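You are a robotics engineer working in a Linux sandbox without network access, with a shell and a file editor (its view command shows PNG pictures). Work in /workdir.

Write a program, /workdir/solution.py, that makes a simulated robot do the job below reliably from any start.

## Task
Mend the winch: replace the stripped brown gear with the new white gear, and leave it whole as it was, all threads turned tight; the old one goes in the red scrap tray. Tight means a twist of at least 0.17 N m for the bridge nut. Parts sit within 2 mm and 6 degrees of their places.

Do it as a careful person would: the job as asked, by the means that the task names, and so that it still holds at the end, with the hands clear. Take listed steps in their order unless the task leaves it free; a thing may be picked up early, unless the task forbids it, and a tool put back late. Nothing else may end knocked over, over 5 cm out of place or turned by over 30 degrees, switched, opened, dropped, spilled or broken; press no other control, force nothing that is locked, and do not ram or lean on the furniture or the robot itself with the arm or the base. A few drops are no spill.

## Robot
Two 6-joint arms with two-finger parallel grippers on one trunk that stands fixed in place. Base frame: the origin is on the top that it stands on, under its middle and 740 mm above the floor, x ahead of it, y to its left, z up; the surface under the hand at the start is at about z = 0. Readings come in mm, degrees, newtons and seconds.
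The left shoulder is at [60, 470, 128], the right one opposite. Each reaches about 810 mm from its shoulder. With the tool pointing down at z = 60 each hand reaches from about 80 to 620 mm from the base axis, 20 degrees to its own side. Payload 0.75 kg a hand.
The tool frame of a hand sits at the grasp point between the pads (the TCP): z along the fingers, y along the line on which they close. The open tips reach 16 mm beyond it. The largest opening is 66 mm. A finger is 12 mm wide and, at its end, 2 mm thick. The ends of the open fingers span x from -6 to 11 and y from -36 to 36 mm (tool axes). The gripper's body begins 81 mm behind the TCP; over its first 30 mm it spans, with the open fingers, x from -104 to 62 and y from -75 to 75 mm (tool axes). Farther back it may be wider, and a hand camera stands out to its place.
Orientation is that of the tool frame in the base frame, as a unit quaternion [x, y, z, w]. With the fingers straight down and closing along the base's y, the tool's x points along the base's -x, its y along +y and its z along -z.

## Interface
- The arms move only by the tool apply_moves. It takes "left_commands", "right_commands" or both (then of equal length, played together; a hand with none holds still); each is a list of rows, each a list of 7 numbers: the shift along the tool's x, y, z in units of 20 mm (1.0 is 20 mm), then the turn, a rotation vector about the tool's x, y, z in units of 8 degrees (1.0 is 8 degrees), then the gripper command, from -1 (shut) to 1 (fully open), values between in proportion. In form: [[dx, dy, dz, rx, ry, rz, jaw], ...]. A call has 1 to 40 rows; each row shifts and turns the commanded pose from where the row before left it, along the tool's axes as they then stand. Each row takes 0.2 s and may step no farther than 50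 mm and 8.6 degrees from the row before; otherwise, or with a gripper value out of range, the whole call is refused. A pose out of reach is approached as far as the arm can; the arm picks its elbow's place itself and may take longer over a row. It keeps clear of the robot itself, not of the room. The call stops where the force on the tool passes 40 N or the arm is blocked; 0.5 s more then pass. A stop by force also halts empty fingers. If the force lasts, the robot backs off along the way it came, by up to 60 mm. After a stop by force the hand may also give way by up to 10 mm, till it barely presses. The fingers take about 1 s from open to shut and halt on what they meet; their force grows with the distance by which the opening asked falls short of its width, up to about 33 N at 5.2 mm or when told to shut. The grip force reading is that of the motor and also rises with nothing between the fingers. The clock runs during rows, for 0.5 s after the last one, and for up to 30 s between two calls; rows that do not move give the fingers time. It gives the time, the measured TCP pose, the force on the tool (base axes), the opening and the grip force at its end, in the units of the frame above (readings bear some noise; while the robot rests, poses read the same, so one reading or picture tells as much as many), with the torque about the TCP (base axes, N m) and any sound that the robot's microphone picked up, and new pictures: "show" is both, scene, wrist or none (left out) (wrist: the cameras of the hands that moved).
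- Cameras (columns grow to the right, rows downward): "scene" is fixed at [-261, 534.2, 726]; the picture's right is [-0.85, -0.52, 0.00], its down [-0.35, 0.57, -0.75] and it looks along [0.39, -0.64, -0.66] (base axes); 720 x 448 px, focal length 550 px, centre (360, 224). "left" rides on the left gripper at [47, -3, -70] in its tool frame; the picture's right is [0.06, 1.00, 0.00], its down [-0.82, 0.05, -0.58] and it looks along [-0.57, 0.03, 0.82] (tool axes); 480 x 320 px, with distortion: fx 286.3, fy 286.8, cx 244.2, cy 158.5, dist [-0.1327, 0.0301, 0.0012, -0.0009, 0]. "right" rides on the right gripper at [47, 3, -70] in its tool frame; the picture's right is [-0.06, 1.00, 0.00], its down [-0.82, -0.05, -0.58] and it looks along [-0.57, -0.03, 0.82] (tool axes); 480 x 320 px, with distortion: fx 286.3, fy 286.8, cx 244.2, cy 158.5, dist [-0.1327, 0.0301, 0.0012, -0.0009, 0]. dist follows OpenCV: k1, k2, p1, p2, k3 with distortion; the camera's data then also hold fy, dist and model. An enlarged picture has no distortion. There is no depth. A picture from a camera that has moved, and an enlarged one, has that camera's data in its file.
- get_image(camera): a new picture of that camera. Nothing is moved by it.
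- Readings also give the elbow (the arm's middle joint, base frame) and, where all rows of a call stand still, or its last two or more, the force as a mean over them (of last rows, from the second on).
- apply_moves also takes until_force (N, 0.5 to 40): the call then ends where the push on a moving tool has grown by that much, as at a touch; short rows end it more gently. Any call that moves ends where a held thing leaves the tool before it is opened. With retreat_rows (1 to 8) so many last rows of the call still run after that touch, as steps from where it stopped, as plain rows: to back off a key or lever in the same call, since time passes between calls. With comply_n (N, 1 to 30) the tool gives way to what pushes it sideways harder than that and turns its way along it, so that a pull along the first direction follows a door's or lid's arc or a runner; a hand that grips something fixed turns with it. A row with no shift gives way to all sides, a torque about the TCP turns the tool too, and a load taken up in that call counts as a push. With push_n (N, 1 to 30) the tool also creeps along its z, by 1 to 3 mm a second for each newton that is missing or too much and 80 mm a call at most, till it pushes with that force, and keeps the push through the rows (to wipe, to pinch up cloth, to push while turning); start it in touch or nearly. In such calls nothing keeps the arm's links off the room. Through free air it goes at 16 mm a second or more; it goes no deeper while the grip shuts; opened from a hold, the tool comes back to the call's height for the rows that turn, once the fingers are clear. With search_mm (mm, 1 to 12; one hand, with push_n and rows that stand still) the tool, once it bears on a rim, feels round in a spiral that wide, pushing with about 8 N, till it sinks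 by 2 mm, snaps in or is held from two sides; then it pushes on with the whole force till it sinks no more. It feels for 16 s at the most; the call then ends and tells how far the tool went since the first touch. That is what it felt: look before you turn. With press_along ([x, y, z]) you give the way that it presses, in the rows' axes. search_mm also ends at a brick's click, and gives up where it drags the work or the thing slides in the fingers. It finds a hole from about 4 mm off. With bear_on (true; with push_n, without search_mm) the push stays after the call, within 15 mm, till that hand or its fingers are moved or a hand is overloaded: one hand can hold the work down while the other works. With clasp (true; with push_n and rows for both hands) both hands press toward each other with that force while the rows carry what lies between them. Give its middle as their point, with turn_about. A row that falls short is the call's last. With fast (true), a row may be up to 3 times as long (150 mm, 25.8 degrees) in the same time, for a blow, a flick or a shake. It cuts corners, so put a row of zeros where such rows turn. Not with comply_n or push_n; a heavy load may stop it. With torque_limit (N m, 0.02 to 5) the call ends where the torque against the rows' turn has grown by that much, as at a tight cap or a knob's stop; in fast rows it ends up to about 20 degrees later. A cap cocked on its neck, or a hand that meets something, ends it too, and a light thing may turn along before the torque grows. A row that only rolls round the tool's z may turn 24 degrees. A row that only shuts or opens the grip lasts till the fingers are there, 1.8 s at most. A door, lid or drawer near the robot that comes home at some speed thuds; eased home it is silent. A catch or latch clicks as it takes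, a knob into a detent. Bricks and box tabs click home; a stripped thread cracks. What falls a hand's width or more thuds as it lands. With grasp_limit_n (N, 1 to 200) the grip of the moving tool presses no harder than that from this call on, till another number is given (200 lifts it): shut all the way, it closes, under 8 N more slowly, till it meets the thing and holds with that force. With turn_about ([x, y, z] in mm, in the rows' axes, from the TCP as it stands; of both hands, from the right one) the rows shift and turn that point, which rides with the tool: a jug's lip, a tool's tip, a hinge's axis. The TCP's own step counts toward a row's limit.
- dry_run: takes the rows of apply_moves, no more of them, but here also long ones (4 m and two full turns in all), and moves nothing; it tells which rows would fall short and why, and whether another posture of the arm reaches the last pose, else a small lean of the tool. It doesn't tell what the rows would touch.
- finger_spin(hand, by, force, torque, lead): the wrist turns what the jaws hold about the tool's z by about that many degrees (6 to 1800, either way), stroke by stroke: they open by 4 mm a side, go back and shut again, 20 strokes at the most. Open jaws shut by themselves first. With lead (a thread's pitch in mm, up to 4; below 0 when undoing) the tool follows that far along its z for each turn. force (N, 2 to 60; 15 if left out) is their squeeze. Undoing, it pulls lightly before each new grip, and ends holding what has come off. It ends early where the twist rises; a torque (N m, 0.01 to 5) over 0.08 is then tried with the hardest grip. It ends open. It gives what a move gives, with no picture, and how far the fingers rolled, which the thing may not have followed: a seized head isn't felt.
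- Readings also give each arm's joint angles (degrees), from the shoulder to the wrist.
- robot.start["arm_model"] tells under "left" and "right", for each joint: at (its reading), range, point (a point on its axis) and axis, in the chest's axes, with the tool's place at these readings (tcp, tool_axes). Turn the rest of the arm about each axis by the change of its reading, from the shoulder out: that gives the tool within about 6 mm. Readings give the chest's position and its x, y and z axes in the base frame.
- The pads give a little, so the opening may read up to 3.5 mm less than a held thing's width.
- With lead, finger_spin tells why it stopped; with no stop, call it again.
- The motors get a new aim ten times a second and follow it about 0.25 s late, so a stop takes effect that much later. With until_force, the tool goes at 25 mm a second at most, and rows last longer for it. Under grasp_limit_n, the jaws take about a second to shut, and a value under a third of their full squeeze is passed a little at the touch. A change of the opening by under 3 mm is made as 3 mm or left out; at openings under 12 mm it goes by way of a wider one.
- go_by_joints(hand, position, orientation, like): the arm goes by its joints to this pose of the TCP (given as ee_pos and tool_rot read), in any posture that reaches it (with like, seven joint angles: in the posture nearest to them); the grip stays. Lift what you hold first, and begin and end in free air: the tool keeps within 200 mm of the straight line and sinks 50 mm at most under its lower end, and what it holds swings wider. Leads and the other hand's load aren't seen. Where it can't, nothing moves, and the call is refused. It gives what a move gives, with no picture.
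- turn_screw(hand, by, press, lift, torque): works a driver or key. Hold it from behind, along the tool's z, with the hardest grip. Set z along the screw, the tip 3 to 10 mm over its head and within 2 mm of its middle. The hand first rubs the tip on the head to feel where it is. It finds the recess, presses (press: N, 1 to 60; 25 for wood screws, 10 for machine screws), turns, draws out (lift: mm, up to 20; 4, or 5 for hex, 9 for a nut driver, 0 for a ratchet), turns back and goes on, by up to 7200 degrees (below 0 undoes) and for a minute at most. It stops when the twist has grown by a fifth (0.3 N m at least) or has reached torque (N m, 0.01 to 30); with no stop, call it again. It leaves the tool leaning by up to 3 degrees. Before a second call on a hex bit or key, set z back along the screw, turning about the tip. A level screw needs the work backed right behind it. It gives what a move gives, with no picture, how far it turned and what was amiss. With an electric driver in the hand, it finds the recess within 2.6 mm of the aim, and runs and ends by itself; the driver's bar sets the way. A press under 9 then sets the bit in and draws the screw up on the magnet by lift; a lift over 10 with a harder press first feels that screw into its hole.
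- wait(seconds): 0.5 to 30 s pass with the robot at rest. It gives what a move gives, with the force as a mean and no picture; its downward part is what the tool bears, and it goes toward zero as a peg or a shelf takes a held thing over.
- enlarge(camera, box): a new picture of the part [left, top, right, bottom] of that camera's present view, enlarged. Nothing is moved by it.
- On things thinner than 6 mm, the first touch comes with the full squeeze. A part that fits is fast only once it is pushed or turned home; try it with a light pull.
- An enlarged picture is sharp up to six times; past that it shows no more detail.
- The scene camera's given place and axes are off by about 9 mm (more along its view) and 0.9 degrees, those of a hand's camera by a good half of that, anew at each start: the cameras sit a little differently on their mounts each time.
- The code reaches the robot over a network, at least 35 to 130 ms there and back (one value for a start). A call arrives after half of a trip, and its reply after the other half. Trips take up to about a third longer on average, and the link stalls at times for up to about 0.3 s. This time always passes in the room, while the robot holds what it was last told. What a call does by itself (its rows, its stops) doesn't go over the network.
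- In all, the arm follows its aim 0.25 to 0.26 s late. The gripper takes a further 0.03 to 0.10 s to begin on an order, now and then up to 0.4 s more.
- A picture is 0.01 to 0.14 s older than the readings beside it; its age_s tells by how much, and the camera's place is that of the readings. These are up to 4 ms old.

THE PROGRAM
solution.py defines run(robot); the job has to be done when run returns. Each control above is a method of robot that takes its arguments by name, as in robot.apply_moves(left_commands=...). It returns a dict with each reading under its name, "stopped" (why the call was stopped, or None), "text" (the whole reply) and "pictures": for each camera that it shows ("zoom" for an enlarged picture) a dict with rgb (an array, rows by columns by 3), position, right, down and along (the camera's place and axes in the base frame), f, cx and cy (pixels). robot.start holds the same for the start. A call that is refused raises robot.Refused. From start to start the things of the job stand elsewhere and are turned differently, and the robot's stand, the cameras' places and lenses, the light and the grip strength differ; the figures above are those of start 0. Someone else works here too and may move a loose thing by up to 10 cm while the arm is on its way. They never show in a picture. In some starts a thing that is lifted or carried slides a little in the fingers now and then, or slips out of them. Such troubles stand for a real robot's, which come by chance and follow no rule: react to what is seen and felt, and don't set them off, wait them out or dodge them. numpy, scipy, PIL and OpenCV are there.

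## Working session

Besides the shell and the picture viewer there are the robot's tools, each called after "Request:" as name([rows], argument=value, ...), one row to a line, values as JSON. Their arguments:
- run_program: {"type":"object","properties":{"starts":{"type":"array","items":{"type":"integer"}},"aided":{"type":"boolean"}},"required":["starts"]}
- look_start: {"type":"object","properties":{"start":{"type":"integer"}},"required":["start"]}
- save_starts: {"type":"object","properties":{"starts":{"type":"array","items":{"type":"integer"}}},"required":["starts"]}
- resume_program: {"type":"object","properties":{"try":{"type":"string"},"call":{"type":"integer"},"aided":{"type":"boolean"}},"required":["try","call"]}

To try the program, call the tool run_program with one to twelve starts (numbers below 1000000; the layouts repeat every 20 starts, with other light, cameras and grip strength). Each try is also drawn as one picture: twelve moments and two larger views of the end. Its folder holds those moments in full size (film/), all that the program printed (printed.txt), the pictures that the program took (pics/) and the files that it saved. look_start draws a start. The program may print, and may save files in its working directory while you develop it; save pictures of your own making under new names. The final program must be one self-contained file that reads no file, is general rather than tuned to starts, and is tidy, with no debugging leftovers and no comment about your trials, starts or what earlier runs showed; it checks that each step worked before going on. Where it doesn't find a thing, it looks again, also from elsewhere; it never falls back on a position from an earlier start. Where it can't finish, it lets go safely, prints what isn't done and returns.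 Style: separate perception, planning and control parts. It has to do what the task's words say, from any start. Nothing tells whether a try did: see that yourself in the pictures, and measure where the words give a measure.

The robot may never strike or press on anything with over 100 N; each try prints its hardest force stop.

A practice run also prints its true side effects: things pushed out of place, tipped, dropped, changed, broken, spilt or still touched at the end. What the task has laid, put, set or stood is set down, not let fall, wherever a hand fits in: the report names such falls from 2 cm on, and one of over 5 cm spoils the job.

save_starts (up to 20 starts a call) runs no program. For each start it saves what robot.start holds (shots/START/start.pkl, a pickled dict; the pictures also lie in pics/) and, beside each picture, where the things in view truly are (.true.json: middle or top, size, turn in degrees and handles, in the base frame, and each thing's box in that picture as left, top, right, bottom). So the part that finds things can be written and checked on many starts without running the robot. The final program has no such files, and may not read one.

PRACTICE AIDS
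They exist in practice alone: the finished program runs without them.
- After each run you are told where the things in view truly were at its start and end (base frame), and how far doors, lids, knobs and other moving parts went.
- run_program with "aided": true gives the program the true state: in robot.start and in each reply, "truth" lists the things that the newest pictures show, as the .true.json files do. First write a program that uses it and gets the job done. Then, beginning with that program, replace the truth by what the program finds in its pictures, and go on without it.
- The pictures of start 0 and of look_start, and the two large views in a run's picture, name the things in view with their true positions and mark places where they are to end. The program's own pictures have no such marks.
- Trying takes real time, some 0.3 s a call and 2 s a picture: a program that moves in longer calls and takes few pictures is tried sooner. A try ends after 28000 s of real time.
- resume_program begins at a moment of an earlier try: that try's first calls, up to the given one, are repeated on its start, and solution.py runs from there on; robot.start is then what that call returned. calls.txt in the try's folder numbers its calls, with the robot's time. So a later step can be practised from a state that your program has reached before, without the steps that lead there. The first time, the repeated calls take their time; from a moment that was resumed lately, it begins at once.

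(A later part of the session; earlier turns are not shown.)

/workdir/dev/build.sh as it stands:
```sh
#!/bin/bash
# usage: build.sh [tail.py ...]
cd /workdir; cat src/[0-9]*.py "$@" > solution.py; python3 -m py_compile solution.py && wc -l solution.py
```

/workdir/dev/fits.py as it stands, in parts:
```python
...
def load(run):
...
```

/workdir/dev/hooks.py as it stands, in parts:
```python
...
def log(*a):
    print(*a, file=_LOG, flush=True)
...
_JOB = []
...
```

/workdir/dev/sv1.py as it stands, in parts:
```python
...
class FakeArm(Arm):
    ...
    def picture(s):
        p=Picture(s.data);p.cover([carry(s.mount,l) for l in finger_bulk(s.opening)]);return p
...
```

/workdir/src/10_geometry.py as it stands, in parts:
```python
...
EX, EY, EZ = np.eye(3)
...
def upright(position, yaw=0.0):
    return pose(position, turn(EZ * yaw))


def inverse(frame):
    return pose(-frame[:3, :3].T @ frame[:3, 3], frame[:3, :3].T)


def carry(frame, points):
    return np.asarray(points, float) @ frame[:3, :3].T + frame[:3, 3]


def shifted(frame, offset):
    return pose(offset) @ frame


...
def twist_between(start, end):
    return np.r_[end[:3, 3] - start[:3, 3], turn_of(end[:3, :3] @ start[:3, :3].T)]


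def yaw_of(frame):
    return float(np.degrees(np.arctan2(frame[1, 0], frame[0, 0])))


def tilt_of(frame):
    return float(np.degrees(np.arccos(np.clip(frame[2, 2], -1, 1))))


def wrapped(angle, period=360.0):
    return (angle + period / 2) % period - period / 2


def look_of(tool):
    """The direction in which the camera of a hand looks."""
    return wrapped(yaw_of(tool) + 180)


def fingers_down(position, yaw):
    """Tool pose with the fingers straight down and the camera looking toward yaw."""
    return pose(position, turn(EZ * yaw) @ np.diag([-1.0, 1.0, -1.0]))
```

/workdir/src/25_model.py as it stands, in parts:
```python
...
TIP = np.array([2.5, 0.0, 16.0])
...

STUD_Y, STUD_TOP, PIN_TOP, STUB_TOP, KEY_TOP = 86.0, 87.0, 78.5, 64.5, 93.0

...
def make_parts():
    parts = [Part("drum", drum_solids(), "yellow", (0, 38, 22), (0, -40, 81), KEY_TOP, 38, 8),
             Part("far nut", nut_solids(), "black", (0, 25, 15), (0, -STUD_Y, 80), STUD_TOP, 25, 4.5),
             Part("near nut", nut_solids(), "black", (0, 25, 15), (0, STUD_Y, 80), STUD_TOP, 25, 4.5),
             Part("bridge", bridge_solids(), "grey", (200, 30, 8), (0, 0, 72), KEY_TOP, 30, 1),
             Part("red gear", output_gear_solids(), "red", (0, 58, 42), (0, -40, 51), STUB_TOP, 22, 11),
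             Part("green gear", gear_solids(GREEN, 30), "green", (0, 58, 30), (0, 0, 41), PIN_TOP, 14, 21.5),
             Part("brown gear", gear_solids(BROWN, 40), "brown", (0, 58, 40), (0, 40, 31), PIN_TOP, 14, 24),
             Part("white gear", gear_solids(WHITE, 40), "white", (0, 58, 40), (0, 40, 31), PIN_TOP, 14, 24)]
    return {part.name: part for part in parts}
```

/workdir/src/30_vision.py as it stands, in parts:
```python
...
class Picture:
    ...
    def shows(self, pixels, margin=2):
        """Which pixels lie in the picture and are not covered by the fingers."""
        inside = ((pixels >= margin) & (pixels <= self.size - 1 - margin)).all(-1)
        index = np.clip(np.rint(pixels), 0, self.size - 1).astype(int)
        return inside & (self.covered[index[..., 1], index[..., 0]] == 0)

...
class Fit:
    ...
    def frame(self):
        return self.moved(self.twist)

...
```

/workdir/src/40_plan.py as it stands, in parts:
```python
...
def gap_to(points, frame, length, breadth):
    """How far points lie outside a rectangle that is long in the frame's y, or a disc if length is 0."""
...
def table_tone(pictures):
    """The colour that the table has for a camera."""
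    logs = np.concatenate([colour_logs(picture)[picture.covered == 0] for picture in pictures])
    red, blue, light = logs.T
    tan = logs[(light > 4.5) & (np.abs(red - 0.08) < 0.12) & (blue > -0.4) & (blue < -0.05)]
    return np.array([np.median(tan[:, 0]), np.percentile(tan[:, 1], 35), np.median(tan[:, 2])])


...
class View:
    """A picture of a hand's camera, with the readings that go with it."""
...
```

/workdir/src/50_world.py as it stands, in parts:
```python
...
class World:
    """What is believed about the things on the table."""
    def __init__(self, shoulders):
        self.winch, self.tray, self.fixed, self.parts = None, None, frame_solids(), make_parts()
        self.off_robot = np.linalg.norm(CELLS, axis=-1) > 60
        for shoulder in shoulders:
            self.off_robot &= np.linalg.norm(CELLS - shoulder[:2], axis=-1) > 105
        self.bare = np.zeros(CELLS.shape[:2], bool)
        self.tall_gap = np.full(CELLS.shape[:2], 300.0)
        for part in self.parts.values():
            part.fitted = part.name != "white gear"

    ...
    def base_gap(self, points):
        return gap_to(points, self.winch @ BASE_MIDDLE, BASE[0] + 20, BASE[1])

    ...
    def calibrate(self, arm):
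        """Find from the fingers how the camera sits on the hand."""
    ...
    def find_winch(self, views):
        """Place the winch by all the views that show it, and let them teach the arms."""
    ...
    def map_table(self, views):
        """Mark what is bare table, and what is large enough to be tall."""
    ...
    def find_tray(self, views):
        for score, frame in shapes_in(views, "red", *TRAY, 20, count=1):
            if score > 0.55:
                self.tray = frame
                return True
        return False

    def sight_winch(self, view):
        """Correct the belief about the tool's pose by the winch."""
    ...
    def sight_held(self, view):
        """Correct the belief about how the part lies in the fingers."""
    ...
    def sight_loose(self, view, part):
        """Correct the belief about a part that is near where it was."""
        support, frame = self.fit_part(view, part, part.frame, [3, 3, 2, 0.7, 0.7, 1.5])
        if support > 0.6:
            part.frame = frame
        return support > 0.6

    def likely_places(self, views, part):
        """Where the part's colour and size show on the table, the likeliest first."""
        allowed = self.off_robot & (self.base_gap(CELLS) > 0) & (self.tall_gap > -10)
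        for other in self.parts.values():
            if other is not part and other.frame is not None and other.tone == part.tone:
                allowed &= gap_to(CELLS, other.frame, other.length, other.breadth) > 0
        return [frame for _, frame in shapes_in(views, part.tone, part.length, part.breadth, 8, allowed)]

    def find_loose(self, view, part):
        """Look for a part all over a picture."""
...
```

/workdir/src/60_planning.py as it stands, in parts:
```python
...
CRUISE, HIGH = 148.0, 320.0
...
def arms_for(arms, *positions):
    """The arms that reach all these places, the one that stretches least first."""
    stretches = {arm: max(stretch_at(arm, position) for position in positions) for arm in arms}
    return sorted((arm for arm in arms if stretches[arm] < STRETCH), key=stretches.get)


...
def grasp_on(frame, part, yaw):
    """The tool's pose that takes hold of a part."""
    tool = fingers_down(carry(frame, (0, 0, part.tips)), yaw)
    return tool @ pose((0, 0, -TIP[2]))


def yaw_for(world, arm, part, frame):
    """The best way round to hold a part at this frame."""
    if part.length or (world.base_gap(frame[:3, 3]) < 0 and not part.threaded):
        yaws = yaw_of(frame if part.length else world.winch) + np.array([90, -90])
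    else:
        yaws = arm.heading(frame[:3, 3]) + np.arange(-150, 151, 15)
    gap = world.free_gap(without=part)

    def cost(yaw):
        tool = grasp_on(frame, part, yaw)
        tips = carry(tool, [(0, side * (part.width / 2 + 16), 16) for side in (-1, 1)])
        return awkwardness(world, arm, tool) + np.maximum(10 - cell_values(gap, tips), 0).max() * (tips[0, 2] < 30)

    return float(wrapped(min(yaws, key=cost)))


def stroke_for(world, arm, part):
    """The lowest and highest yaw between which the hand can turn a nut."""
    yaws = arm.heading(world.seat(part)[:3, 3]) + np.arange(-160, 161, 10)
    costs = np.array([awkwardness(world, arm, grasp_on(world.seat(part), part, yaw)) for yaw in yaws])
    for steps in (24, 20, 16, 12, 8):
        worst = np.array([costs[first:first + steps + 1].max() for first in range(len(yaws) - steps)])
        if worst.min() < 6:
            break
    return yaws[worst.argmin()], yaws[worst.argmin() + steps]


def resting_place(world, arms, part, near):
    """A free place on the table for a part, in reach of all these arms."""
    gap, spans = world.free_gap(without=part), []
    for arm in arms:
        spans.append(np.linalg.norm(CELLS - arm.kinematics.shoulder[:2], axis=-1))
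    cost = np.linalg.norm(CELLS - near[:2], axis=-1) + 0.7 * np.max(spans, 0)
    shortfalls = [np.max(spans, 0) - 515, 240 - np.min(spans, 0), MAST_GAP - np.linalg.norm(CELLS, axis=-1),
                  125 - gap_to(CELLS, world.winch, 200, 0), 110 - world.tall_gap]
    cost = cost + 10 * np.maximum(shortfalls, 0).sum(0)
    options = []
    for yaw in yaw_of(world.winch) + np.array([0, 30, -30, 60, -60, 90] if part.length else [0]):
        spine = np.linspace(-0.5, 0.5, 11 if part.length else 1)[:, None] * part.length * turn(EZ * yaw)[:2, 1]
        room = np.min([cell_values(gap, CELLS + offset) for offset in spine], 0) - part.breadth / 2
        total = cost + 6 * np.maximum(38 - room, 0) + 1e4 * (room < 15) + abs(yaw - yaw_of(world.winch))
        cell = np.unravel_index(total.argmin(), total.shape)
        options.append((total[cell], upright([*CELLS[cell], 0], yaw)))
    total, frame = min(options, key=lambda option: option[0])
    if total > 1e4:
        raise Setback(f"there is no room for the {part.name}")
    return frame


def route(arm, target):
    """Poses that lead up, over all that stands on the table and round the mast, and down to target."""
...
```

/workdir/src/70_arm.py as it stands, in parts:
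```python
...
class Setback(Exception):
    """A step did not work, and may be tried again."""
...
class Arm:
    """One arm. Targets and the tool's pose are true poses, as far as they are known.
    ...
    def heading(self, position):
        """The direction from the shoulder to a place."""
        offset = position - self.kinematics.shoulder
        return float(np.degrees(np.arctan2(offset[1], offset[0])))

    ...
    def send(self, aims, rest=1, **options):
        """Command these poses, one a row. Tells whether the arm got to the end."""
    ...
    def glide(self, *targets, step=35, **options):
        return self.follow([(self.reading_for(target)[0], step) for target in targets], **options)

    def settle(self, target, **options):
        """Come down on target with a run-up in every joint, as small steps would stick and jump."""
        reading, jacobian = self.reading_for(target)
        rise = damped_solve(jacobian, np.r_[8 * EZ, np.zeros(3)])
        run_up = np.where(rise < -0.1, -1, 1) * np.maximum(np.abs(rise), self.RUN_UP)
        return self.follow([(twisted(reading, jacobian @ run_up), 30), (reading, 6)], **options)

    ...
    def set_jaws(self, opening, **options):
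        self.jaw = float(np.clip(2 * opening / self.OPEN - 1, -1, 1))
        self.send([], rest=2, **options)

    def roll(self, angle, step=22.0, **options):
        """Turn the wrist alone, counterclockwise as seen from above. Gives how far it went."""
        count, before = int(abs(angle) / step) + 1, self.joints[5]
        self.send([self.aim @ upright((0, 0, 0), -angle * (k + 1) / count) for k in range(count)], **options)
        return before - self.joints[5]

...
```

View /workdir/pics/m.png

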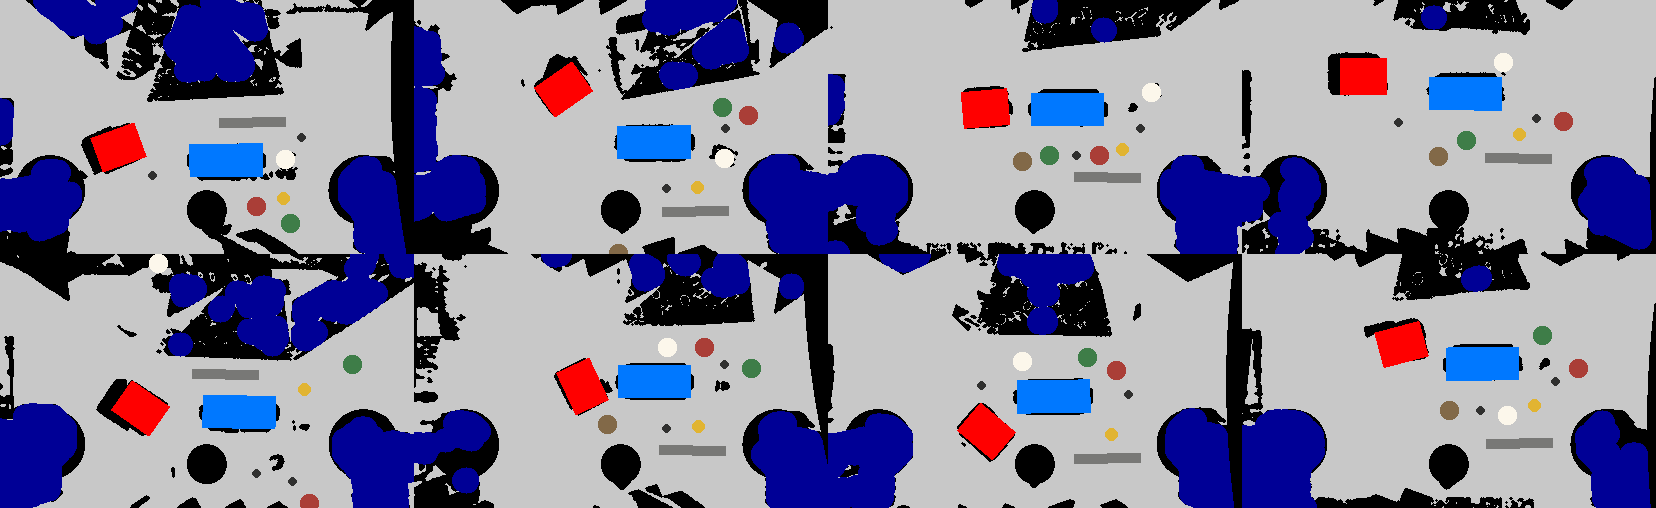

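View /workdir/start0/pics/000_scene.png

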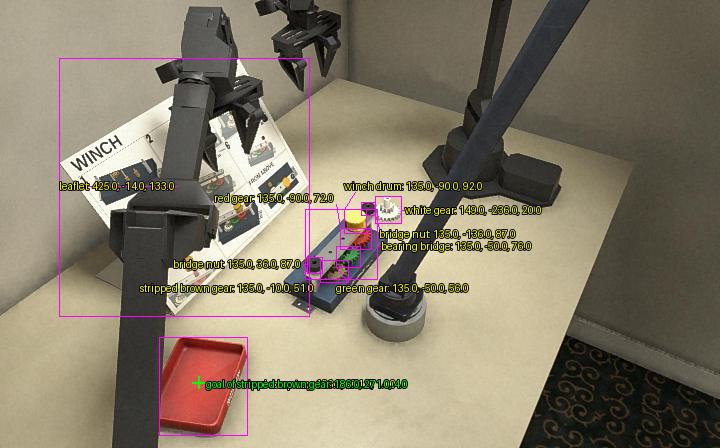

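```bash
cd /workdir; cat > src/80_hand.py <<'EOF'


# ============================================================================
# Control: what a hand does with a part
# ============================================================================

class Hand:
    """An arm that works by what its camera shows."""

    def __init__(self, arm, world):
        self.arm, self.world = arm, world

    def travel(self, target, **options):
        if not self.arm.glide(*route(self.arm, target), **options):
            raise Setback(f"the {self.arm.side} arm did not get through")

    def look(self, part=None):
        """Correct the beliefs by a new picture. Tells whether it showed the part, or else the winch."""
        view = View(self.arm)
        holding = not self.arm.held or self.world.sight_held(view)
        winch = self.world.sight_winch(view)
        if part is None or part.fitted:
            return holding and winch
        return self.world.sight_loose(view, part) or self.world.find_loose(view, part)

    def line_up(self, target, tolerance, part=None):
        """Bring the tool to target(), which may change with what is seen."""
        point = carry(self.arm.held.in_hand, (0, 0, 0)) if self.arm.held else TIP
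        length = self.arm.held.length if self.arm.held else 0
        for attempt in range(8):
            self.arm.settle(target(), show="wrist")
            if not self.look(part):
                raise Setback(f"the {part.name if part else 'winch'} is not seen where it should be")
            offset = carry(target(), point) - carry(self.arm.tool, point)
            turning = twist_between(self.arm.tool, target())[3:]
            miss = np.linalg.norm(offset[:2]) + np.radians(abs(turning[2])) * 0.35 * length
            if max(miss, np.linalg.norm(turning[:2])) < tolerance * (1 + 0.15 * attempt):
                return
        raise Setback("the hand does not come to rest on its mark")

    def foot(self):
        """The frame of the part that is held."""
        return self.arm.tool @ self.arm.held.in_hand

    def take_hold(self, part, yaw):
        arm = self.arm
        arm.set_jaws(part.width + 22)

        def hover():
            return shifted(grasp_on(part.frame, part, yaw), (part.height - part.tips + 8) * EZ)

        self.travel(shifted(hover(), 25 * EZ), show="wrist")
        if not self.look(part):
            raise Setback(f"the {part.name} is not seen where it should be")
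        self.line_up(hover, 1.0, part)
        arm.glide(grasp_on(part.frame, part, yaw), step=4, until_force=10, free=False)
        if arm.tool[2, 3] > grasp_on(part.frame, part, yaw)[2, 3] + 4:
            raise Setback(f"the fingers meet something at the {part.name}")
        self.grip(part)

    def grip(self, part):
        self.arm.set_jaws(0)
        if not -4.5 < self.arm.opening - part.width < 1.5:
            raise Setback(f"the fingers did not close on the {part.name}")
        part.in_hand = inverse(self.arm.tool) @ part.frame
        part.in_hand[1, 3] = 0

    def lift(self, part):
        """Draw the part that is gripped straight up, off its pins."""
        arm = self.arm
        rise = max(part.clear - part.frame[2, 3], 0) * part.fitted + 12
        arm.held, part.fitted = part, False
        if not arm.glide(shifted(arm.tool, rise * EZ), step=4, free=False, show="wrist"):
            raise Setback(f"the {part.name} does not come up")
        self.look()

    def let_go(self):
        arm, part = self.arm, self.arm.held
        part.frame, arm.held = self.foot(), None
        arm.set_jaws(part.width + 20)
        arm.glide(shifted(arm.tool, (part.height - part.tips + 14) * EZ), step=6, free=False, show="wrist")

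    def set_down(self, place):
        arm, part = self.arm, self.arm.held
        yaw = yaw_for(self.world, arm, part, place)
        self.travel(holding(part, shifted(place, 30 * EZ), yaw), show="wrist")
        self.look()
        arm.glide(holding(part, shifted(place, 14 * EZ), yaw), step=5)
        arm.glide(holding(part, shifted(place, -14 * EZ), yaw), step=2, until_force=5, free=False)
        if abs(self.foot()[2, 3] - place[2, 3]) > 8:
            raise Setback(f"the {part.name} does not come to stand where it should")
        self.let_go()
        part.frame = upright(part.frame[:3, 3], yaw_of(part.frame))
        if not self.look(part):
            raise Setback(f"the {part.name} is not seen where it was set down")

    def comes_up(self):
        """Pull gently on what is gripped, and tell whether it follows."""
        arm = self.arm
        aim, height = arm.aim, arm.reading[2, 3]
        arm.send([shifted(aim, rise * EZ) for rise in (3, 6, 9)])
        if arm.reading[2, 3] - height > 3:
            return True
        arm.send([aim])
        return False

    def regrip(self, nut, yaw):
        """Open, turn the wrist back to yaw and take the nut anew."""
        arm = self.arm
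        arm.held = None
        arm.set_jaws(48)
        arm.roll(wrapped(yaw - arm.heading(nut.frame[:3, 3])) - wrapped(look_of(arm.tool) - arm.heading(nut.frame[:3, 3])))
        target = grasp_on(nut.frame, nut, yaw)
        for _ in range(3):
            if np.linalg.norm(twist_between(arm.tool, target)[:3]) < 1.5:
                break
            arm.settle(target)
        self.grip(nut)

    def unscrew(self, nut):
        arm = self.arm
        low, high = stroke_for(self.world, arm, nut)
        self.take_hold(nut, low)
        while nut.frame[2, 3] < STUD_TOP + 4:
            nut.frame = shifted(nut.frame, arm.roll(high - low) / 360 * PITCH * EZ)
            if nut.frame[2, 3] > STUD_TOP - 2 and self.comes_up():
                return self.lift(nut)
            self.regrip(nut, low)
        raise Setback(f"the {nut.name} does not come off")

    def gap(self):
        """How high the part that is held is over its seat."""
        return self.foot()[2, 3] - self.arm.held.seat[2, 3]

    def offer(self, yaw):
        """Line the part that is held up just over its pins."""
        part = self.arm.held
        over = shifted(self.world.seat(part), (part.clear + 5 - part.seat[2, 3]) * EZ)
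        self.travel(holding(part, shifted(over, 12 * EZ), yaw), show="wrist")
        self.look()
        self.line_up(lambda: holding(part, over, yaw), 0.5)

    def press(self, yaw, force=6):
        """Lower the part that is held toward its seat until it meets something."""
        part = self.arm.held
        self.arm.glide(holding(part, shifted(self.world.seat(part), -6 * EZ), yaw),
                       step=2.5, until_force=force, free=False, show="wrist")
        self.look()
        log("   gap", round(self.gap(), 1), (self.foot()[:3, 3] - self.world.seat(part)[:3, 3])[:2], round(tilt_of(self.foot()), 1))

    def slide_on(self):
        arm, part = self.arm, self.arm.held
        yaw = yaw_for(self.world, arm, part, self.world.seat(part))
        self.offer(yaw)
        self.press(yaw)
        for swing in (8, -16, 24, -32, 40, -48):
            if self.gap() < 1.5:
                break
            if self.foot()[2, 3] > part.clear - 3:
                self.offer(yaw)
            elif not part.length:
                arm.send([shifted(arm.aim, -2 * EZ)], rest=0)
                yaw += arm.roll(swing, step=3)
            self.press(yaw, 10)
        else:
            raise Setback(f"the {part.name} does not go home")
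        self.let_go()
        part.frame, part.fitted = self.world.seat(part), True
        self.look()
EOF
cat > src/90_job.py <<'EOF'


# ============================================================================
# The job
# ============================================================================

class Job:
    def __init__(self, robot):
        self.arms = [Arm(robot, side) for side in ("left", "right")]
        self.world = World([arm.kinematics.shoulder for arm in self.arms])
        self.hands = {arm: Hand(arm, self.world) for arm in self.arms}
        self.busy = None

    def use(self, arm):
        """The hand of this arm, with the other one out of its way."""
        if self.busy not in (None, arm):
            self.hands[self.busy].travel(lookout(self.busy, 400))
        self.busy = arm
        return self.hands[arm]

    def survey(self):
        world, views = self.world, []
        calibrated = {arm: world.calibrate(arm) for arm in self.arms}
        for arm in sorted(self.arms, key=lambda arm: abs(arm.tool[1, 3])):
            arm.glide(fingers_down(lookout(arm, 400)[:3, 3], 0), lookout(arm, 400))
        for arm in self.arms:
            own = []
            for side in (400, 260, 120):
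                arm.glide(lookout(arm, side), show="wrist")
                calibrated[arm] = calibrated[arm] or world.calibrate(arm)
                own.append(View(arm))
            arm.glide(lookout(arm, 400))
            arm.table_tone = table_tone([view.picture for view in own])
            views += own
        if not world.find_winch(views) or not world.find_tray(views):
            raise Setback("the winch or the tray is not seen")
        world.map_table(views)
        white = world.parts["white gear"]
        white.frame = world.likely_places(views, white)[0]

    def fetch(self, part, goal):
        """The hand that holds the part and reaches goal; the part changes hands on the table if need be."""
        world = self.world
        arms = arms_for(self.arms, part.frame[:3, 3], goal)
        hand = self.use((arms or arms_for(self.arms, part.frame[:3, 3]))[0])
        if part.threaded and part.fitted:
            hand.unscrew(part)
        else:
            hand.take_hold(part, yaw_for(world, hand.arm, part, part.frame))
            hand.lift(part)
        if arms:
            return hand
        hand.set_down(resting_place(world, self.arms, part, goal))
        return self.fetch(part, goal)

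    def take_off(self, part):
        seat = self.world.seat(part)[:3, 3]
        hand = self.fetch(part, seat)
        hand.set_down(resting_place(self.world, [hand.arm], part, seat))

    def scrap(self, part):
        hand = self.fetch(part, self.world.tray[:3, 3])
        hand.set_down(shifted(self.world.tray, 4 * EZ))

    def put_on(self, part):
        hand = self.fetch(part, self.world.seat(part)[:3, 3])
        hand.slide_on()
EOF
python3 - <<'EOF'
import re
p='/workdir/src/60_planning.py';s=open(p).read()
s=s.replace('''def yaw_for(world''','''def holding(part, frame, yaw):
    """The tool's pose that holds the part at this frame; a round part turns so that the camera looks toward yaw."""
    tool = frame @ inverse(part.in_hand)
    spin = 0 if part.length else yaw - look_of(tool)
    return frame @ upright((0, 0, 0), spin) @ inverse(part.in_hand)


def lookout(arm, aside):
    """A pose high over the arm's own side, from which its camera looks across the table."""
    side = np.sign(arm.kinematics.shoulder[1])
    return fingers_down((230, side * aside, HIGH), -90 * side)


def yaw_for(world''')
s=s.replace("if worst.min() < 6:","if worst.min() < 16:")
s=s.replace("125 - gap_to(CELLS, world.winch, 200, 0), 110 - world.tall_gap]","125 - gap_to(CELLS, world.winch, 200, 0), 110 - world.tall_gap, 20 - CELLS[..., 0]]")
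open(p,'w').write(s)
p='/workdir/src/25_model.py';s=open(p).read()
s=s.replace("STUD_Y, STUD_TOP, PIN_TOP, STUB_TOP, KEY_TOP = 86.0, 87.0, 78.5, 64.5, 93.0","STUD_Y, STUD_TOP, PIN_TOP, STUB_TOP, KEY_TOP, PITCH = 86.0, 87.0, 78.5, 64.5, 93.0, 1.0")
open(p,'w').write(s)
p='/workdir/src/50_world.py';s=open(p).read()
s=s.replace('''        allowed = self.off_robot & (self.base_gap(CELLS) > 0) & (self.tall_gap > -10)
''','''        allowed = self.off_robot & (self.base_gap(CELLS) > 0) & (self.tall_gap > -10) & self.in_reach
''')
s=s.replace('''        self.bare = np.zeros(CELLS''','''        self.in_reach = np.min([np.linalg.norm(CELLS - shoulder[:2], axis=-1) for shoulder in shoulders], 0) < 580
        self.bare = np.zeros(CELLS''')
open(p,'w').write(s)
EOF
cat >> dev/hooks.py <<'EOF'
class _Robot:
    """Counts calls and keeps the newest truth."""
    def __init__(s, robot, n=0):
        s.r, s.n, s.start, s.Refused, s.truth = robot, n, robot.start, robot.Refused, {}
        s.note(robot.start)
    def note(s, reply):
        for t in reply.get("truth") or []:
            if "centre" in t:
                name = t["name"]
                if name == "bridge nut": name += str(sum(u["name"] == name for u in reply["truth"][:reply["truth"].index(t)]))
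                old = s.truth.get(name)
                if old is None or np.linalg.norm(np.array(old["centre"]) - t["centre"]) > 0.5 or old.get("yaw") != t.get("yaw") or old.get("tilt") != t.get("tilt"):
                    log("      TRUTH", name, t["centre"], t.get("yaw"), t.get("tilt"))
                s.truth[name] = t
    def __getattr__(s, k):
        f = getattr(s.r, k)
        def g(**a):
            r = f(**a); s.n += 1; s.note(r); return r
        return g
def checkpoint(job, name):
    import copy
    robot = job.arms[0].robot
    log(f"CHECKPOINT {name} call {robot.n} real {_time.time() - _T0:.0f}s")
    def plain(o): return {k: v for k, v in o.__dict__.items() if k not in ("robot", "reply", "kinematics", "error", "held", "solids", "fixed", "parts")}
    pickle.dump(dict(n=robot.n, start={k: robot.start[k] for k in ("arm_model", "chest position")}, world=plain(job.world), parts={n: plain(p) for n, p in job.world.parts.items()},
                     arms=[(plain(a), a.error.__dict__, a.held and a.held.name) for a in job.arms], busy=job.busy and job.busy.side), open(f"cp_{name.replace(' ', '_')}.pkl", "wb"))
def restore(robot, path):
    d = pickle.load(open(path, "rb"))
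    robot = _Robot(robot, d["n"]); start = dict(robot.start); start.update(d["start"])
    fake = dict(right=[1, 0, 0], down=[0, 1, 0], along=[0, 0, 1], position=[0, 0, 0])
    start["pictures"] = dict(left=fake, right=fake); robot.start = start
    job = Job(robot); job.world.__dict__.update(d["world"])
    for n, p in d["parts"].items(): job.world.parts[n].__dict__.update(p)
    for a, (plain, error, held) in zip(job.arms, d["arms"]):
        a.__dict__.update(plain); a.error.__dict__.update(error); a.held = held and job.world.parts[held]; a.reply = dict(a.reply, pictures={})
        if a.side == d["busy"]: job.busy = a
    _JOB.append(job)
    return job
def _trace(cls, *names):
    for name in names:
        def wrap(f, name=name):
            def g(self, *a, **k):
                log("==", name, *[getattr(x, "name", "") for x in a])
                return f(self, *a, **k)
            return g
        if hasattr(cls, name): setattr(cls, name, wrap(getattr(cls, name)))
_trace(Hand, "take_hold", "lift", "set_down", "unscrew", "offer", "press", "slide_on", "let_go", "screw_on", "tighten")
_trace(Job, "take_off", "scrap", "put_on", "locate")
EOF
cat > dev/t_a.py <<'EOF'
def run(robot):
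    robot=_Robot(robot);job=Job(robot);_JOB.append(job);P=job.world.parts
    try:
        job.survey();checkpoint(job,'survey')
        for n in ('drum','far nut','near nut','bridge','red gear','green gear'):
            job.take_off(P[n]);checkpoint(job,'off '+n)
        job.scrap(P['brown gear']);checkpoint(job,'scrap')
        for n in ('white gear','green gear','red gear','bridge'):
            job.put_on(P[n]);checkpoint(job,'on '+n)
    except Setback as e:
        print('SETBACK',e);log('SETBACK',e)
        robot.get_image(camera='scene');robot.get_image(camera=job.busy.side)
EOF
dev/build.sh dev/hooks.py dev/t_a.py; python3 dev/sv1.py
```

```text
1456 solution.py
0 True [3, 1] [ 2. -8.] 0.5 tray [ 2. -6.] -3 white [array([3., 0.]), array([ 453., -273.]), array([480., 750.])] 8s
    drum:r441 far n:r403[240.] near :l493[80.] bridg:r476 red g:r441 green:r476 9s
1 True [3, 1] [6. 0.] 0.3 tray [ 2. -3.] 0 white [array([5., 1.]), array([ 41., 328.]), array([ 326., -170.])] 8s
    drum:r418 far n:r383[240.] near :r523[240.] bridg:r450 red g:r418 green:r450 brown:r483 9s
4 True [3, 3] [4. 1.] -0.0 tray [6. 4.] 2 white [array([ 5., -1.]), array([-478.,  641.]), array([ 275., -130.])] 8s
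    drum:r461 far n:r428[240.] near :r559[240.] bridg:r490 red g:r461 green:r490 brown:r522 9s
5 True [3, 2] [ 1. -1.] -0.2 tray [ 5. -2.] -2 white [array([ 2., -3.]), array([ 179., -165.]), array([101., -60.])] 8s
    drum:r524 far n:r492[240.] near :l563[240.] bridg:r554 red g:r524 green:r554 brown:r585 8s
6 True [2, 2] [9. 3.] -1.3 tray [10.  4.] -3 white [array([7., 8.]), array([574., 488.]), array([625., 746.])] 8s
    drum:r411 far n:r374[240.] near :r520[80.] bridg:r445 red g:r411 green:r445 9s
8 True [3, 3] [-0. -1.] -0.2 tray [ 2. -4.] -2 white [array([-1.,  1.]), array([-451.,  718.]), array([-481.,  -74.])] 8s
    drum:r437 far n:r404[240.] near :r539[240.] bridg:r468 red g:r437 green:r468 brown:r501 9s
9 True [3, 3] [ 5. -7.] 0.8 tray [ 2. -5.] 2 white [array([ 6., -6.]), array([ 273., -489.]), array([324., 426.])] 8s
    drum:r462 far n:r425[240.] near :l501[240.] bridg:r495 red g:r462 green:r495 9s
10 True [3, 3] [ 3. -1.] 0.4 tray [2. 4.] 2 white [array([ 5., -3.]), array([ 470., -117.]), array([458., 438.])] 8s
    drum:r461 far n:r429[240.] near :r560[240.] bridg:r491 red g:r461 green:r491 brown:r523 8s
```

Request:
run_program(starts=[20,21,25,19], aided=true)

```text
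start 20: the program crashed; ended at 34 s after 11 calls; force stops 0; side effects: none; picture: runs/016_start20/film.png
truly, at the start (base frame, mm): white gear middle [148.0, -236.0, 20.0], turned 168.0 degrees; green gear middle [135.0, -50.0, 56.0], turned -90.0 degrees; red gear middle [135.0, -90.0, 72.0], turned -90.0 degrees; bearing bridge middle [135.0, -50.0, 76.0], turned -90.0 degrees; winch drum middle [135.0, -90.0, 92.0], turned -90.0 degrees; bridge nut middle [135.0, 36.0, 87.0], turned -90.0 degrees; bridge nut middle [135.0, -136.0, 87.0], turned -90.0 degrees; stripped brown gear middle [135.0, -10.0, 51.0], turned -90.0 degrees; scrap tray top [186.0, 271.0, 4.0], turned -67.0 degrees; leaflet middle [425.0, -14.0, 133.0], turned -87.0 degrees; red scrap tray middle [186.0, 271.0, 14.0], turned -67.0 degrees
truly, at the end (base frame, mm): white gear middle [148.0, -236.0, 20.0], turned 168.0 degrees; green gear middle [135.0, -50.0, 56.0], turned -90.0 degrees; red gear middle [135.0, -90.0, 72.0], turned -90.0 degrees; bearing bridge middle [135.0, -50.0, 76.0], turned -90.0 degrees; winch drum middle [135.0, -90.0, 92.0], turned -90.0 degrees; bridge nut middle [135.0, 36.0, 87.0], turned -90.0 degrees; bridge nut middle [135.0, -136.0, 87.0], turned -90.0 degrees; stripped brown gear middle [135.0, -10.0, 51.0], turned -90.0 degrees; scrap tray top [186.0, 271.0, 4.0], turned -67.0 degrees; red scrap tray middle [186.0, 271.0, 14.0], turned -67.0 degrees
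SETBACK the winch or the tray is not seen
Traceback (most recent call last):
  File "solution.py", line 1448, in run
    job.survey();checkpoint(job,'survey')
    ~~~~~~~~~~^^
  File "solution.py", line 1331, in survey
    raise Setback("the winch or the tray is not seen")
<run_path>.Setback: the winch or the tray is not seen

During handling of the above exception, another exception occurred:

Traceback (most recent call last):
  File "solution.py", line 1456, in run
    robot.get_image(camera='scene');robot.get_image(camera=job.busy.side)
                                                           ^^^^^^^^^^^^^
AttributeError: 'NoneType' object has no attribute 'side'

start 21: the program ran to its end; ended at 459 s after 227 calls; force stops 0; side effects: winch second is still touched; picture: runs/016_start21/film.png
truly, at the start (base frame, mm): white gear middle [150.0, -312.0, 20.0], turned -54.0 degrees; green gear middle [185.0, -100.0, 56.0], turned -90.0 degrees; red gear middle [185.0, -140.0, 72.0], turned -90.0 degrees; bearing bridge middle [185.0, -100.0, 76.0], turned -90.0 degrees; winch drum middle [185.0, -140.0, 92.0], turned -90.0 degrees; bridge nut middle [185.0, -14.0, 87.0], turned -90.0 degrees; bridge nut middle [185.0, -186.0, 87.0], turned -90.0 degrees; stripped brown gear middle [185.0, -60.0, 51.0], turned -90.0 degrees; scrap tray top [360.0, 175.0, 4.0], turned -55.0 degrees; leaflet middle [453.0, -182.0, 133.0], turned -80.0 degrees; red scrap tray middle [360.0, 175.0, 14.0], turned -55.0 degrees
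truly, at the end (base frame, mm): white gear middle [150.0, -312.0, 20.0], turned -54.0 degrees; green gear middle [185.0, -100.0, 56.0], turned -90.0 degrees; red gear middle [16.0, -184.0, 21.0], turned -83.0 degrees; bearing bridge middle [302.0, -371.0, 4.0], turned -89.0 degrees; winch drum middle [65.0, -231.0, 11.0], turned -92.0 degrees; bridge nut middle [60.0, -139.0, 8.0], turned 56.0 degrees; bridge nut middle [240.0, -318.0, 8.0], turned 88.0 degrees; stripped brown gear middle [185.0, -60.0, 51.0], turned -90.0 degrees; scrap tray top [360.0, 175.0, 4.0], turned -55.0 degrees; leaflet middle [453.0, -182.0, 133.0], turned -80.0 degrees; red scrap tray middle [360.0, 175.0, 14.0], turned -55.0 degrees
SETBACK the fingers did not close on the green gear

start 25: the program ran to its end; ended at 237 s after 112 calls; force stops 0; side effects: none; picture: runs/016_start25/film.png
truly, at the start (base frame, mm): white gear middle [441.0, -161.0, 20.0], turned -76.0 degrees; green gear middle [335.0, -50.0, 56.0], turned -90.0 degrees; red gear middle [335.0, -90.0, 72.0], turned -90.0 degrees; bearing bridge middle [335.0, -50.0, 76.0], turned -90.0 degrees; winch drum middle [335.0, -90.0, 92.0], turned -90.0 degrees; bridge nut middle [335.0, 36.0, 87.0], turned -90.0 degrees; bridge nut middle [335.0, -136.0, 87.0], turned -90.0 degrees; stripped brown gear middle [335.0, -10.0, 51.0], turned -90.0 degrees; scrap tray top [396.0, 258.0, 4.0], turned -88.0 degrees; red scrap tray middle [396.0, 258.0, 14.0], turned -88.0 degrees; leaflet middle [625.0, -43.0, 133.0], turned -94.0 degrees
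truly, at the end (base frame, mm): white gear middle [441.0, -161.0, 20.0], turned -76.0 degrees; green gear middle [335.0, -50.0, 56.0], turned -90.0 degrees; red gear middle [335.0, -90.0, 72.0], turned -90.0 degrees; bearing bridge middle [335.0, -50.0, 76.0], turned -90.0 degrees; winch drum middle [222.0, -221.0, 11.0], turned -80.0 degrees; bridge nut middle [335.0, 36.0, 87.0], turned -90.0 degrees; bridge nut middle [277.0, -265.0, 8.0], turned 164.0 degrees; stripped brown gear middle [335.0, -10.0, 51.0], turned -90.0 degrees; scrap tray top [396.0, 258.0, 4.0], turned -88.0 degrees; red scrap tray middle [396.0, 258.0, 14.0], turned -88.0 degrees
SETBACK the left arm did not get through

start 19: the program ran to its end; ended at 203 s after 89 calls; force stops 0; side effects: none; picture: runs/016_start19/film.png
truly, at the start (base frame, mm): white gear middle [371.0, -199.0, 20.0], turned 101.0 degrees; green gear middle [235.0, 0.0, 56.0], turned -90.0 degrees; red gear middle [235.0, -40.0, 72.0], turned -90.0 degrees; bearing bridge middle [235.0, 0.0, 76.0], turned -90.0 degrees; winch drum middle [235.0, -40.0, 92.0], turned -90.0 degrees; bridge nut middle [235.0, 86.0, 87.0], turned -90.0 degrees; bridge nut middle [235.0, -86.0, 87.0], turned -90.0 degrees; stripped brown gear middle [235.0, 40.0, 51.0], turned -90.0 degrees; leaflet middle [554.0, 16.0, 133.0], turned -89.0 degrees; red scrap tray middle [227.0, 298.0, 14.0], turned -99.0 degrees
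truly, at the end (base frame, mm): white gear middle [371.0, -199.0, 20.0], turned 101.0 degrees; green gear middle [235.0, 0.0, 56.0], turned -90.0 degrees; red gear middle [235.0, -40.0, 72.0], turned -90.0 degrees; bearing bridge middle [235.0, 0.0, 76.0], turned -90.0 degrees; winch drum middle [167.0, -201.0, 11.0], turned -66.0 degrees; bridge nut middle [235.0, 86.0, 87.0], turned -90.0 degrees; bridge nut middle [306.0, 182.0, 13.0], turned 133.0 degrees; stripped brown gear middle [235.0, 40.0, 51.0], turned -90.0 degrees; leaflet middle [554.0, 16.0, 133.0], turned -89.0 degrees; red scrap tray middle [227.0, 298.0, 14.0], turned -99.0 degrees
SETBACK the fingers did not close on the far nut
```

```bash
cd /workdir/runs; cut -c1-230 016_start20/log.txt | grep -v TRUTH | tail -22; echo; tail -12 016_start21/log.txt | cut -c1-230; echo;  tail -6 016_start25/log.txt | cut -c1-330; echo; tail -22 016_start19/log.txt | cut -c1-230; grep CHECK */log.txt | grep 016
```

```text
  [12] r tool [ 229.5 -400.6  320.5] tilt [ 0.6 -0.2] yaw 89.9 lag [-0.1 -0.5  0.4  0.4 -0.1 -0.3] F [1.8 0.9 2. ] M [ 0.   -0.13 -0.14] w 66.0 0.1 
  [13] l tool [231.6 403.1 319. ] tilt [-0.1  0.4] yaw -89.4 lag [-1.7  4.8 -2.4 -0.9  0.  -0.1] F [-3.6  3.3 -7.1] M [-0.09 -0.1  -0.13] w 66.0 0.0 
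  [14] l tool [227.  258.5 320.3] tilt [ 0.2 -0.5] yaw -89.6 lag [-2.6  5.7 -0.9 -0.4  0.2  0.2] F [-3.   6.5 -5.5] M [ 0.09  0.1  -0.09] w 66.0 0.0 
  [16] l tool [227.2 118.5 318.9] tilt [ 0.4 -0.4] yaw -90.2 lag [ 0.3  4.8  0.1 -0.2 -0.4 -0. ] F [-3.8 10.1 -9.4] M [-0.11 -0.11 -0.11] w 66.0 0.0 
  [19] l tool [229.3 401.7 318.9] tilt [-0.7 -0.1] yaw -89.9 lag [-0.6  1.  -2.8 -1.  -0.3 -0. ] F [ 4.1 -4.   5.9] M [ 0.05 -0.11  0.12] w 66.0 0.0 
  [20] r tool [ 230.5 -400.6  318.4] tilt [0.1 0.4] yaw 89.8 lag [-1.4 -1.9 -1.8  0.6  0.1 -0. ] F [-2.6 -3.6 -5.5] M [ 0.08 -0.05  0.16] w 66.0 0.1 
  [21] r tool [ 229.2 -259.2  318.5] tilt [-0.4  0.1] yaw 89.8 lag [-2.1 -3.  -1.6 -0.1  0.4 -0.1] F [-3.  -5.8 -6.1] M [-0.07  0.11  0.15] w 66.0 0.0 
  [23] r tool [ 229.9 -120.3  318.7] tilt [-0.5 -0. ] yaw 90.1 lag [ 1.3 -3.5 -1.5 -0.4 -0.  -0.1] F [ -4.5 -10.9  -9.5] M [ 0.06 -0.09  0.11] w 66.0 0.0 
  [26] r tool [ 227.5 -401.8  323.4] tilt [ 0.7 -0.6] yaw 89.8 lag [-1.2 -0.1  2.2  0.5 -0.3 -0.2] F [4.4 4.6 5. ] M [-0.07 -0.13 -0.16] w 66.0 0.0 
    fit#3 find_winch n=769 sup=0.89 [ -3.2 -19.2  -0.   -0.9  -2.2  -2.2] sd [0.53 1.96 1.14 0.2  0.24 0.13]
    fit#3 find_winch n=766 sup=0.48 [ 2.9 -2.2 -3.1  2.3  1.3 -0.4] sd [0.77 3.15 1.93 0.27 0.31 0.18]
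    fit#4 find_winch n=767 sup=0.86 [-3.3 -7.1  2.8 -2.2 -1.4 -2.1] sd [0.41 1.16 0.86 0.19 0.2  0.11]
    fit#4 find_winch n=758 sup=0.44 [ 0.6  5.8  6.5 -2.3 -1.5 -2.7] sd [0.53 1.65 1.3  0.22 0.24 0.13]
    fit#5 find_winch n=41 sup=0.37 [-4.1  1.1  1.9  0.2 -0.1 -7.1] sd [4.95 1.68 4.21 2.25 2.3  1.81]
    fit#5 find_winch n=106 sup=0.33 [-6.1 -1.1 -3.5  3.  -1.9 -5. ] sd [4.4  1.33 4.   1.58 1.04 1.74]
    fit#6 find_winch n=751 sup=0.74 [-3.9 13.9 14.3 -1.6  3.1  6.7] sd [0.59 1.47 1.   0.19 0.22 0.13]
    fit#6 find_winch n=765 sup=0.32 [ 0.8  0.  11.9  0.6 -3.5  0.4] sd [0.75 1.94 1.38 0.3  0.3  0.21]
    fit#7 find_winch n=515 sup=0.90 [-3.2  0.4  5.1  0.5  3.9  0.8] sd [0.35 0.67 0.68 0.19 0.2  0.1 ]
    fit#7 find_winch n=555 sup=0.52 [23.3  1.5  6.4  0.8 -1.   1.5] sd [0.73 0.87 0.86 0.33 0.49 0.17]
    fit#8 find_winch n=435 sup=0.32 [-5.2 -8.2  1.5  0.1  5.9 -4.3] sd [2.46 5.25 3.   0.86 1.05 0.55]
    fit#8 find_winch n=442 sup=0.36 [ 1.8 11.9 10.8  3.8  8.3 -2.9] sd [2.17 4.97 2.77 0.47 0.77 0.38]
SETBACK the winch or the tray is not seen

  [448] r tool [  20.2 -186.2   75.8] tilt [1.3 1.1] yaw 97.6 lag [-0.4 -4.5 -3.8 -0.9  0.1  0.1] F [-0.5  1.9 -4.3] M [-0.16  0.07 -0.09] w 35.8 0.1 
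  [451] r tool [ 188.3 -101.4  122.3] tilt [1.  0.6] yaw 90.8 lag [-1.2 -0.4  3.3  0.5  0.3  0.1] F [0.3 1.2 3.6] M [-0.17  0.01 -0.09] w 35.8 0.0 
    fit#39 sight_winch n=503 sup=0.89 [ 0.2  0.5 -0.1 -0.   0.   0. ] sd [0.14 0.14 0.2  0.11 0.1  0.06]
  [453] r tool [188.8 -99.9  95. ] tilt [0.1 0.6] yaw 90.1 lag [-3.2  1.   2.6  0.2  0.6  0.2] F [-0.3  1.   2.5] M [-0.09  0.13 -0.14] w 35.8 0.1 
    fit#40 sight_winch n=487 sup=0.87 [ 0.2  0.1 -0.4 -0.1  0.   0. ] sd [0.08 0.1  0.15 0.1  0.09 0.06]
  [455] r tool [ 189.4 -101.1   95.2] tilt [-0.  -0.1] yaw 90.0 lag [-3.9  0.2  2.8  0.2  0.3 -0. ] F [-0.9  0.9  3.1] M [-0.08  0.1  -0.1 ] w 35.8 0.0 
    fit#41 sight_winch n=489 sup=0.86 [ 0.3  0.2  0.1 -0.1 -0.1 -0.1] sd [0.08 0.1  0.15 0.09 0.09 0.06]
  [456] r tool [190.5 -99.5  96.5] tilt [0.3 0.3] yaw 90.0 lag [-3.7  1.3  4.3  0.5  0.6 -0.2] F [-0.3  2.1  4.1] M [-0.11  0.1  -0.19] w 35.8 0.2 
    fit#42 sight_winch n=483 sup=0.87 [-0.   0.5 -0.1  0.1 -0.  -0. ] sd [0.09 0.1  0.16 0.09 0.09 0.06]
  [458] r tool [ 190.9 -101.1   77.5] tilt [ 0.  -0.1] yaw 90.2 lag [ 0.3 -0.7  2.9  0.5  0.5 -0.5] F [1.1 0.9 3.8] M [-0.09  0.12 -0.05] w 35.8 0.1 
  [459] r tool [ 190.4 -101.3   76.6] tilt [ 0.1 -0. ] yaw 90.2 lag [-0.2 -0.9  2.   0.6  0.5 -0.5] F [-0.7 -0.2  2.4] M [ 0.07  0.   -0.11] w 28.3 32.6 
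SETBACK the fingers did not close on the green gear

  [230] r tool [ 228.1 -401.7  319.4] tilt [ 0.1 -0.5] yaw 89.4 lag [-2.4 -0.8 -2.2  0.   0.4  0.1] F [-2.9  0.5 -6.7] M [-0.06 -0.09 -0.16] w 45.3 0.1 
== unscrew near nut
== take_hold near nut 
  [232] l tool [227.5 406.6 320.3] tilt [ 0.8 -1.9] yaw -90.5 lag [-1.   3.4 -1.6 -0.9 -0.2  0. ] F [-1.6  0.1 -0.7] M [-0.04 -0.11  0.05] w 46.9 0.0 
  [237] l tool [256.4 299.2 270.7] tilt [0.1 0.2] yaw 144.7 lag [-70.8 269.8 134.3  -2.8  -0.8 -37. ] F [-5.1  4.7 -5.9] M [0.02 0.13 0.1 ] w 46.9 0.1  left hand out of reach, approached as far as the arm can: row 23 (row 23: joint 6 at its end (1 is at the shoulder); short by 4.0 mm and 5.0 degrees)
SETBACK the left arm did not get through

  [174] r tool [235.8 -83.2 103.7] tilt [-0.5  0.9] yaw -174.6 lag [-5.8  3.3 -0.4 -0.2  0.4 -0.2] F [0.8 7.  7.2] M [-0.31  0.12 -0.19] w 23.2 32.8 
  [176] r tool [235.8 -83.2 103.8] tilt [-0.5  0.9] yaw -174.5 lag [-5.8  3.3 -9.3 -0.2  0.4 -0.1] F [ -3.1  -0.9 -13.2] M [ 0.4  -0.12 -0.11] w 23.2 32.5 
  [177] r tool [235.8 -83.2 103.8] tilt [-0.5  0.9] yaw -174.5 lag [-5.8  3.3 -0.3 -0.2  0.4 -0.1] F [0.5 6.7 6.3] M [-0.21  0.13 -0.11] w 23.2 32.9 
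  [179] r tool [235.7 -83.3 103.8] tilt [-0.6  0.9] yaw -174.5 lag [-5.9  3.2 -0.3 -0.4  0.4 -0.1] F [-1.5 -3.6 -0.6] M [ 0.06 -0.03  0.02] w 48.3 0.2 
  [182] r tool [238.7 -83.7 103.2] tilt [-0.6 -0.1] yaw -54.3 lag [-2.   1.5 -1.2 -0.3 -0.   0.2] F [0.2 2.7 2.7] M [-0.08  0.07  0.11] w 48.3 0.1 
  [184] r tool [237.1 -84.2 106.2] tilt [-0.4  0.1] yaw -54.9 lag [-3.   1.1  0.8 -0.1  0.2 -0.4] F [-1.6 -3.5  1. ] M [ 0.13  0.03 -0.14] w 48.3 0.1 
  [185] r tool [239.  -81.8 107.6] tilt [0.3 0.1] yaw -54.7 lag [-1.8  2.6  2.   0.2  0.3 -0.3] F [0.2 1.2 4.6] M [-0.08  0.09 -0.11] w 48.3 0.1 
  [187] r tool [238.4 -83.1 105.9] tilt [ 0.  -0.1] yaw -54.6 lag [-1.8  2.2  1.1  0.2  0.1 -0.2] F [-1.   0.1  3.3] M [ 0.06  0.03 -0.08] w 48.3 0.0 
  [188] r tool [238.9 -83.6 105.3] tilt [-0.2 -0.1] yaw -54.5 lag [-1.3  1.7  0.5 -0.   0.1 -0.1] F [-1.  -2.   2.9] M [ 0.15  0.04 -0.02] w 23.2 33.2 
      TRUTH bridge nut1 [235.0, -86.0, 94.0] 140.0 2
  [192] r tool [236.4 -83.4 105.2] tilt [-0.1  0.6] yaw -174.4 lag [-4.7  3.3  0.7  0.1  0.3  0.1] F [0.7 6.5 6.7] M [-0.11  0.04 -0.12] w 23.2 32.5 
      TRUTH bridge nut1 [237.0, -90.0, 96.0] 140.0 2
  [193] r tool [237.7 -87.2 107.1] tilt [-1.   0.9] yaw -174.5 lag [-3.4 -0.4 -6.4 -0.9  0.6  0. ] F [-1.8 -1.7 -1.8] M [ 0.09  0.02 -0.12] w 23.2 32.1 
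      TRUTH bridge nut1 [238.0, -87.0, 94.0] 140.0 1
  [194] r tool [239.4 -84.3 105.9] tilt [-0.1  0.5] yaw -174.6 lag [-1.7  2.5  1.4  0.1  0.2 -0.1] F [1.8 3.8 5.6] M [-0.09  0.11  0.01] w 23.2 32.9 
      TRUTH bridge nut1 [379.0, 123.0, 13.0] 138.0 90
  [196] r tool [239.4 -84.4 105.9] tilt [-0.1  0.5] yaw -174.6 lag [-1.7  2.4  1.4  0.1  0.2 -0.1] F [-0.8 -2.5 -0.4] M [ 0.1  -0.03 -0.03] w 48.3 0.0 
      TRUTH bridge nut1 [306.0, 182.0, 13.0] 133.0 90
  [199] r tool [239.  -83.8 104.1] tilt [-0.3 -0.2] yaw -54.0 lag [-1.2  1.6 -0.7 -0.1  0.   0.5] F [0.6 4.8 3.3] M [-0.09  0.05  0.14] w 48.3 0.1 
  [201] r tool [238.5 -83.  107.1] tilt [-0.1 -0.3] yaw -54.6 lag [-1.5  2.1  1.1  0.1 -0.2 -0.1] F [1.2 2.4 4. ] M [-0.11 -0.01 -0.06] w 48.3 0.0 
  [202] r tool [238.4 -83.4 106.4] tilt [-0.3 -0.2] yaw -54.5 lag [-1.6  1.7  0.4 -0.1 -0.1  0. ] F [-1.2 -0.8  3.1] M [ 0.08  0.08 -0.07] w 0.0 25.4 
SETBACK the fingers did not close on the far nut
016_start19/log.txt:CHECKPOINT survey call 10 real 32s
016_start19/log.txt:CHECKPOINT off drum call 21 real 55s
016_start21/log.txt:CHECKPOINT survey call 10 real 31s
016_start21/log.txt:CHECKPOINT off drum call 22 real 53s
016_start21/log.txt:CHECKPOINT off far nut call 122 real 218s
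016_start21/log.txt:CHECKPOINT off near nut call 195 real 326s
016_start21/log.txt:CHECKPOINT off bridge call 206 real 345s
016_start21/log.txt:CHECKPOINT off red gear call 218 real 364s
016_start25/log.txt:CHECKPOINT survey call 10 real 32s
016_start25/log.txt:CHECKPOINT off drum call 25 real 59s
016_start25/log.txt:CHECKPOINT off far nut call 107 real 185s
```

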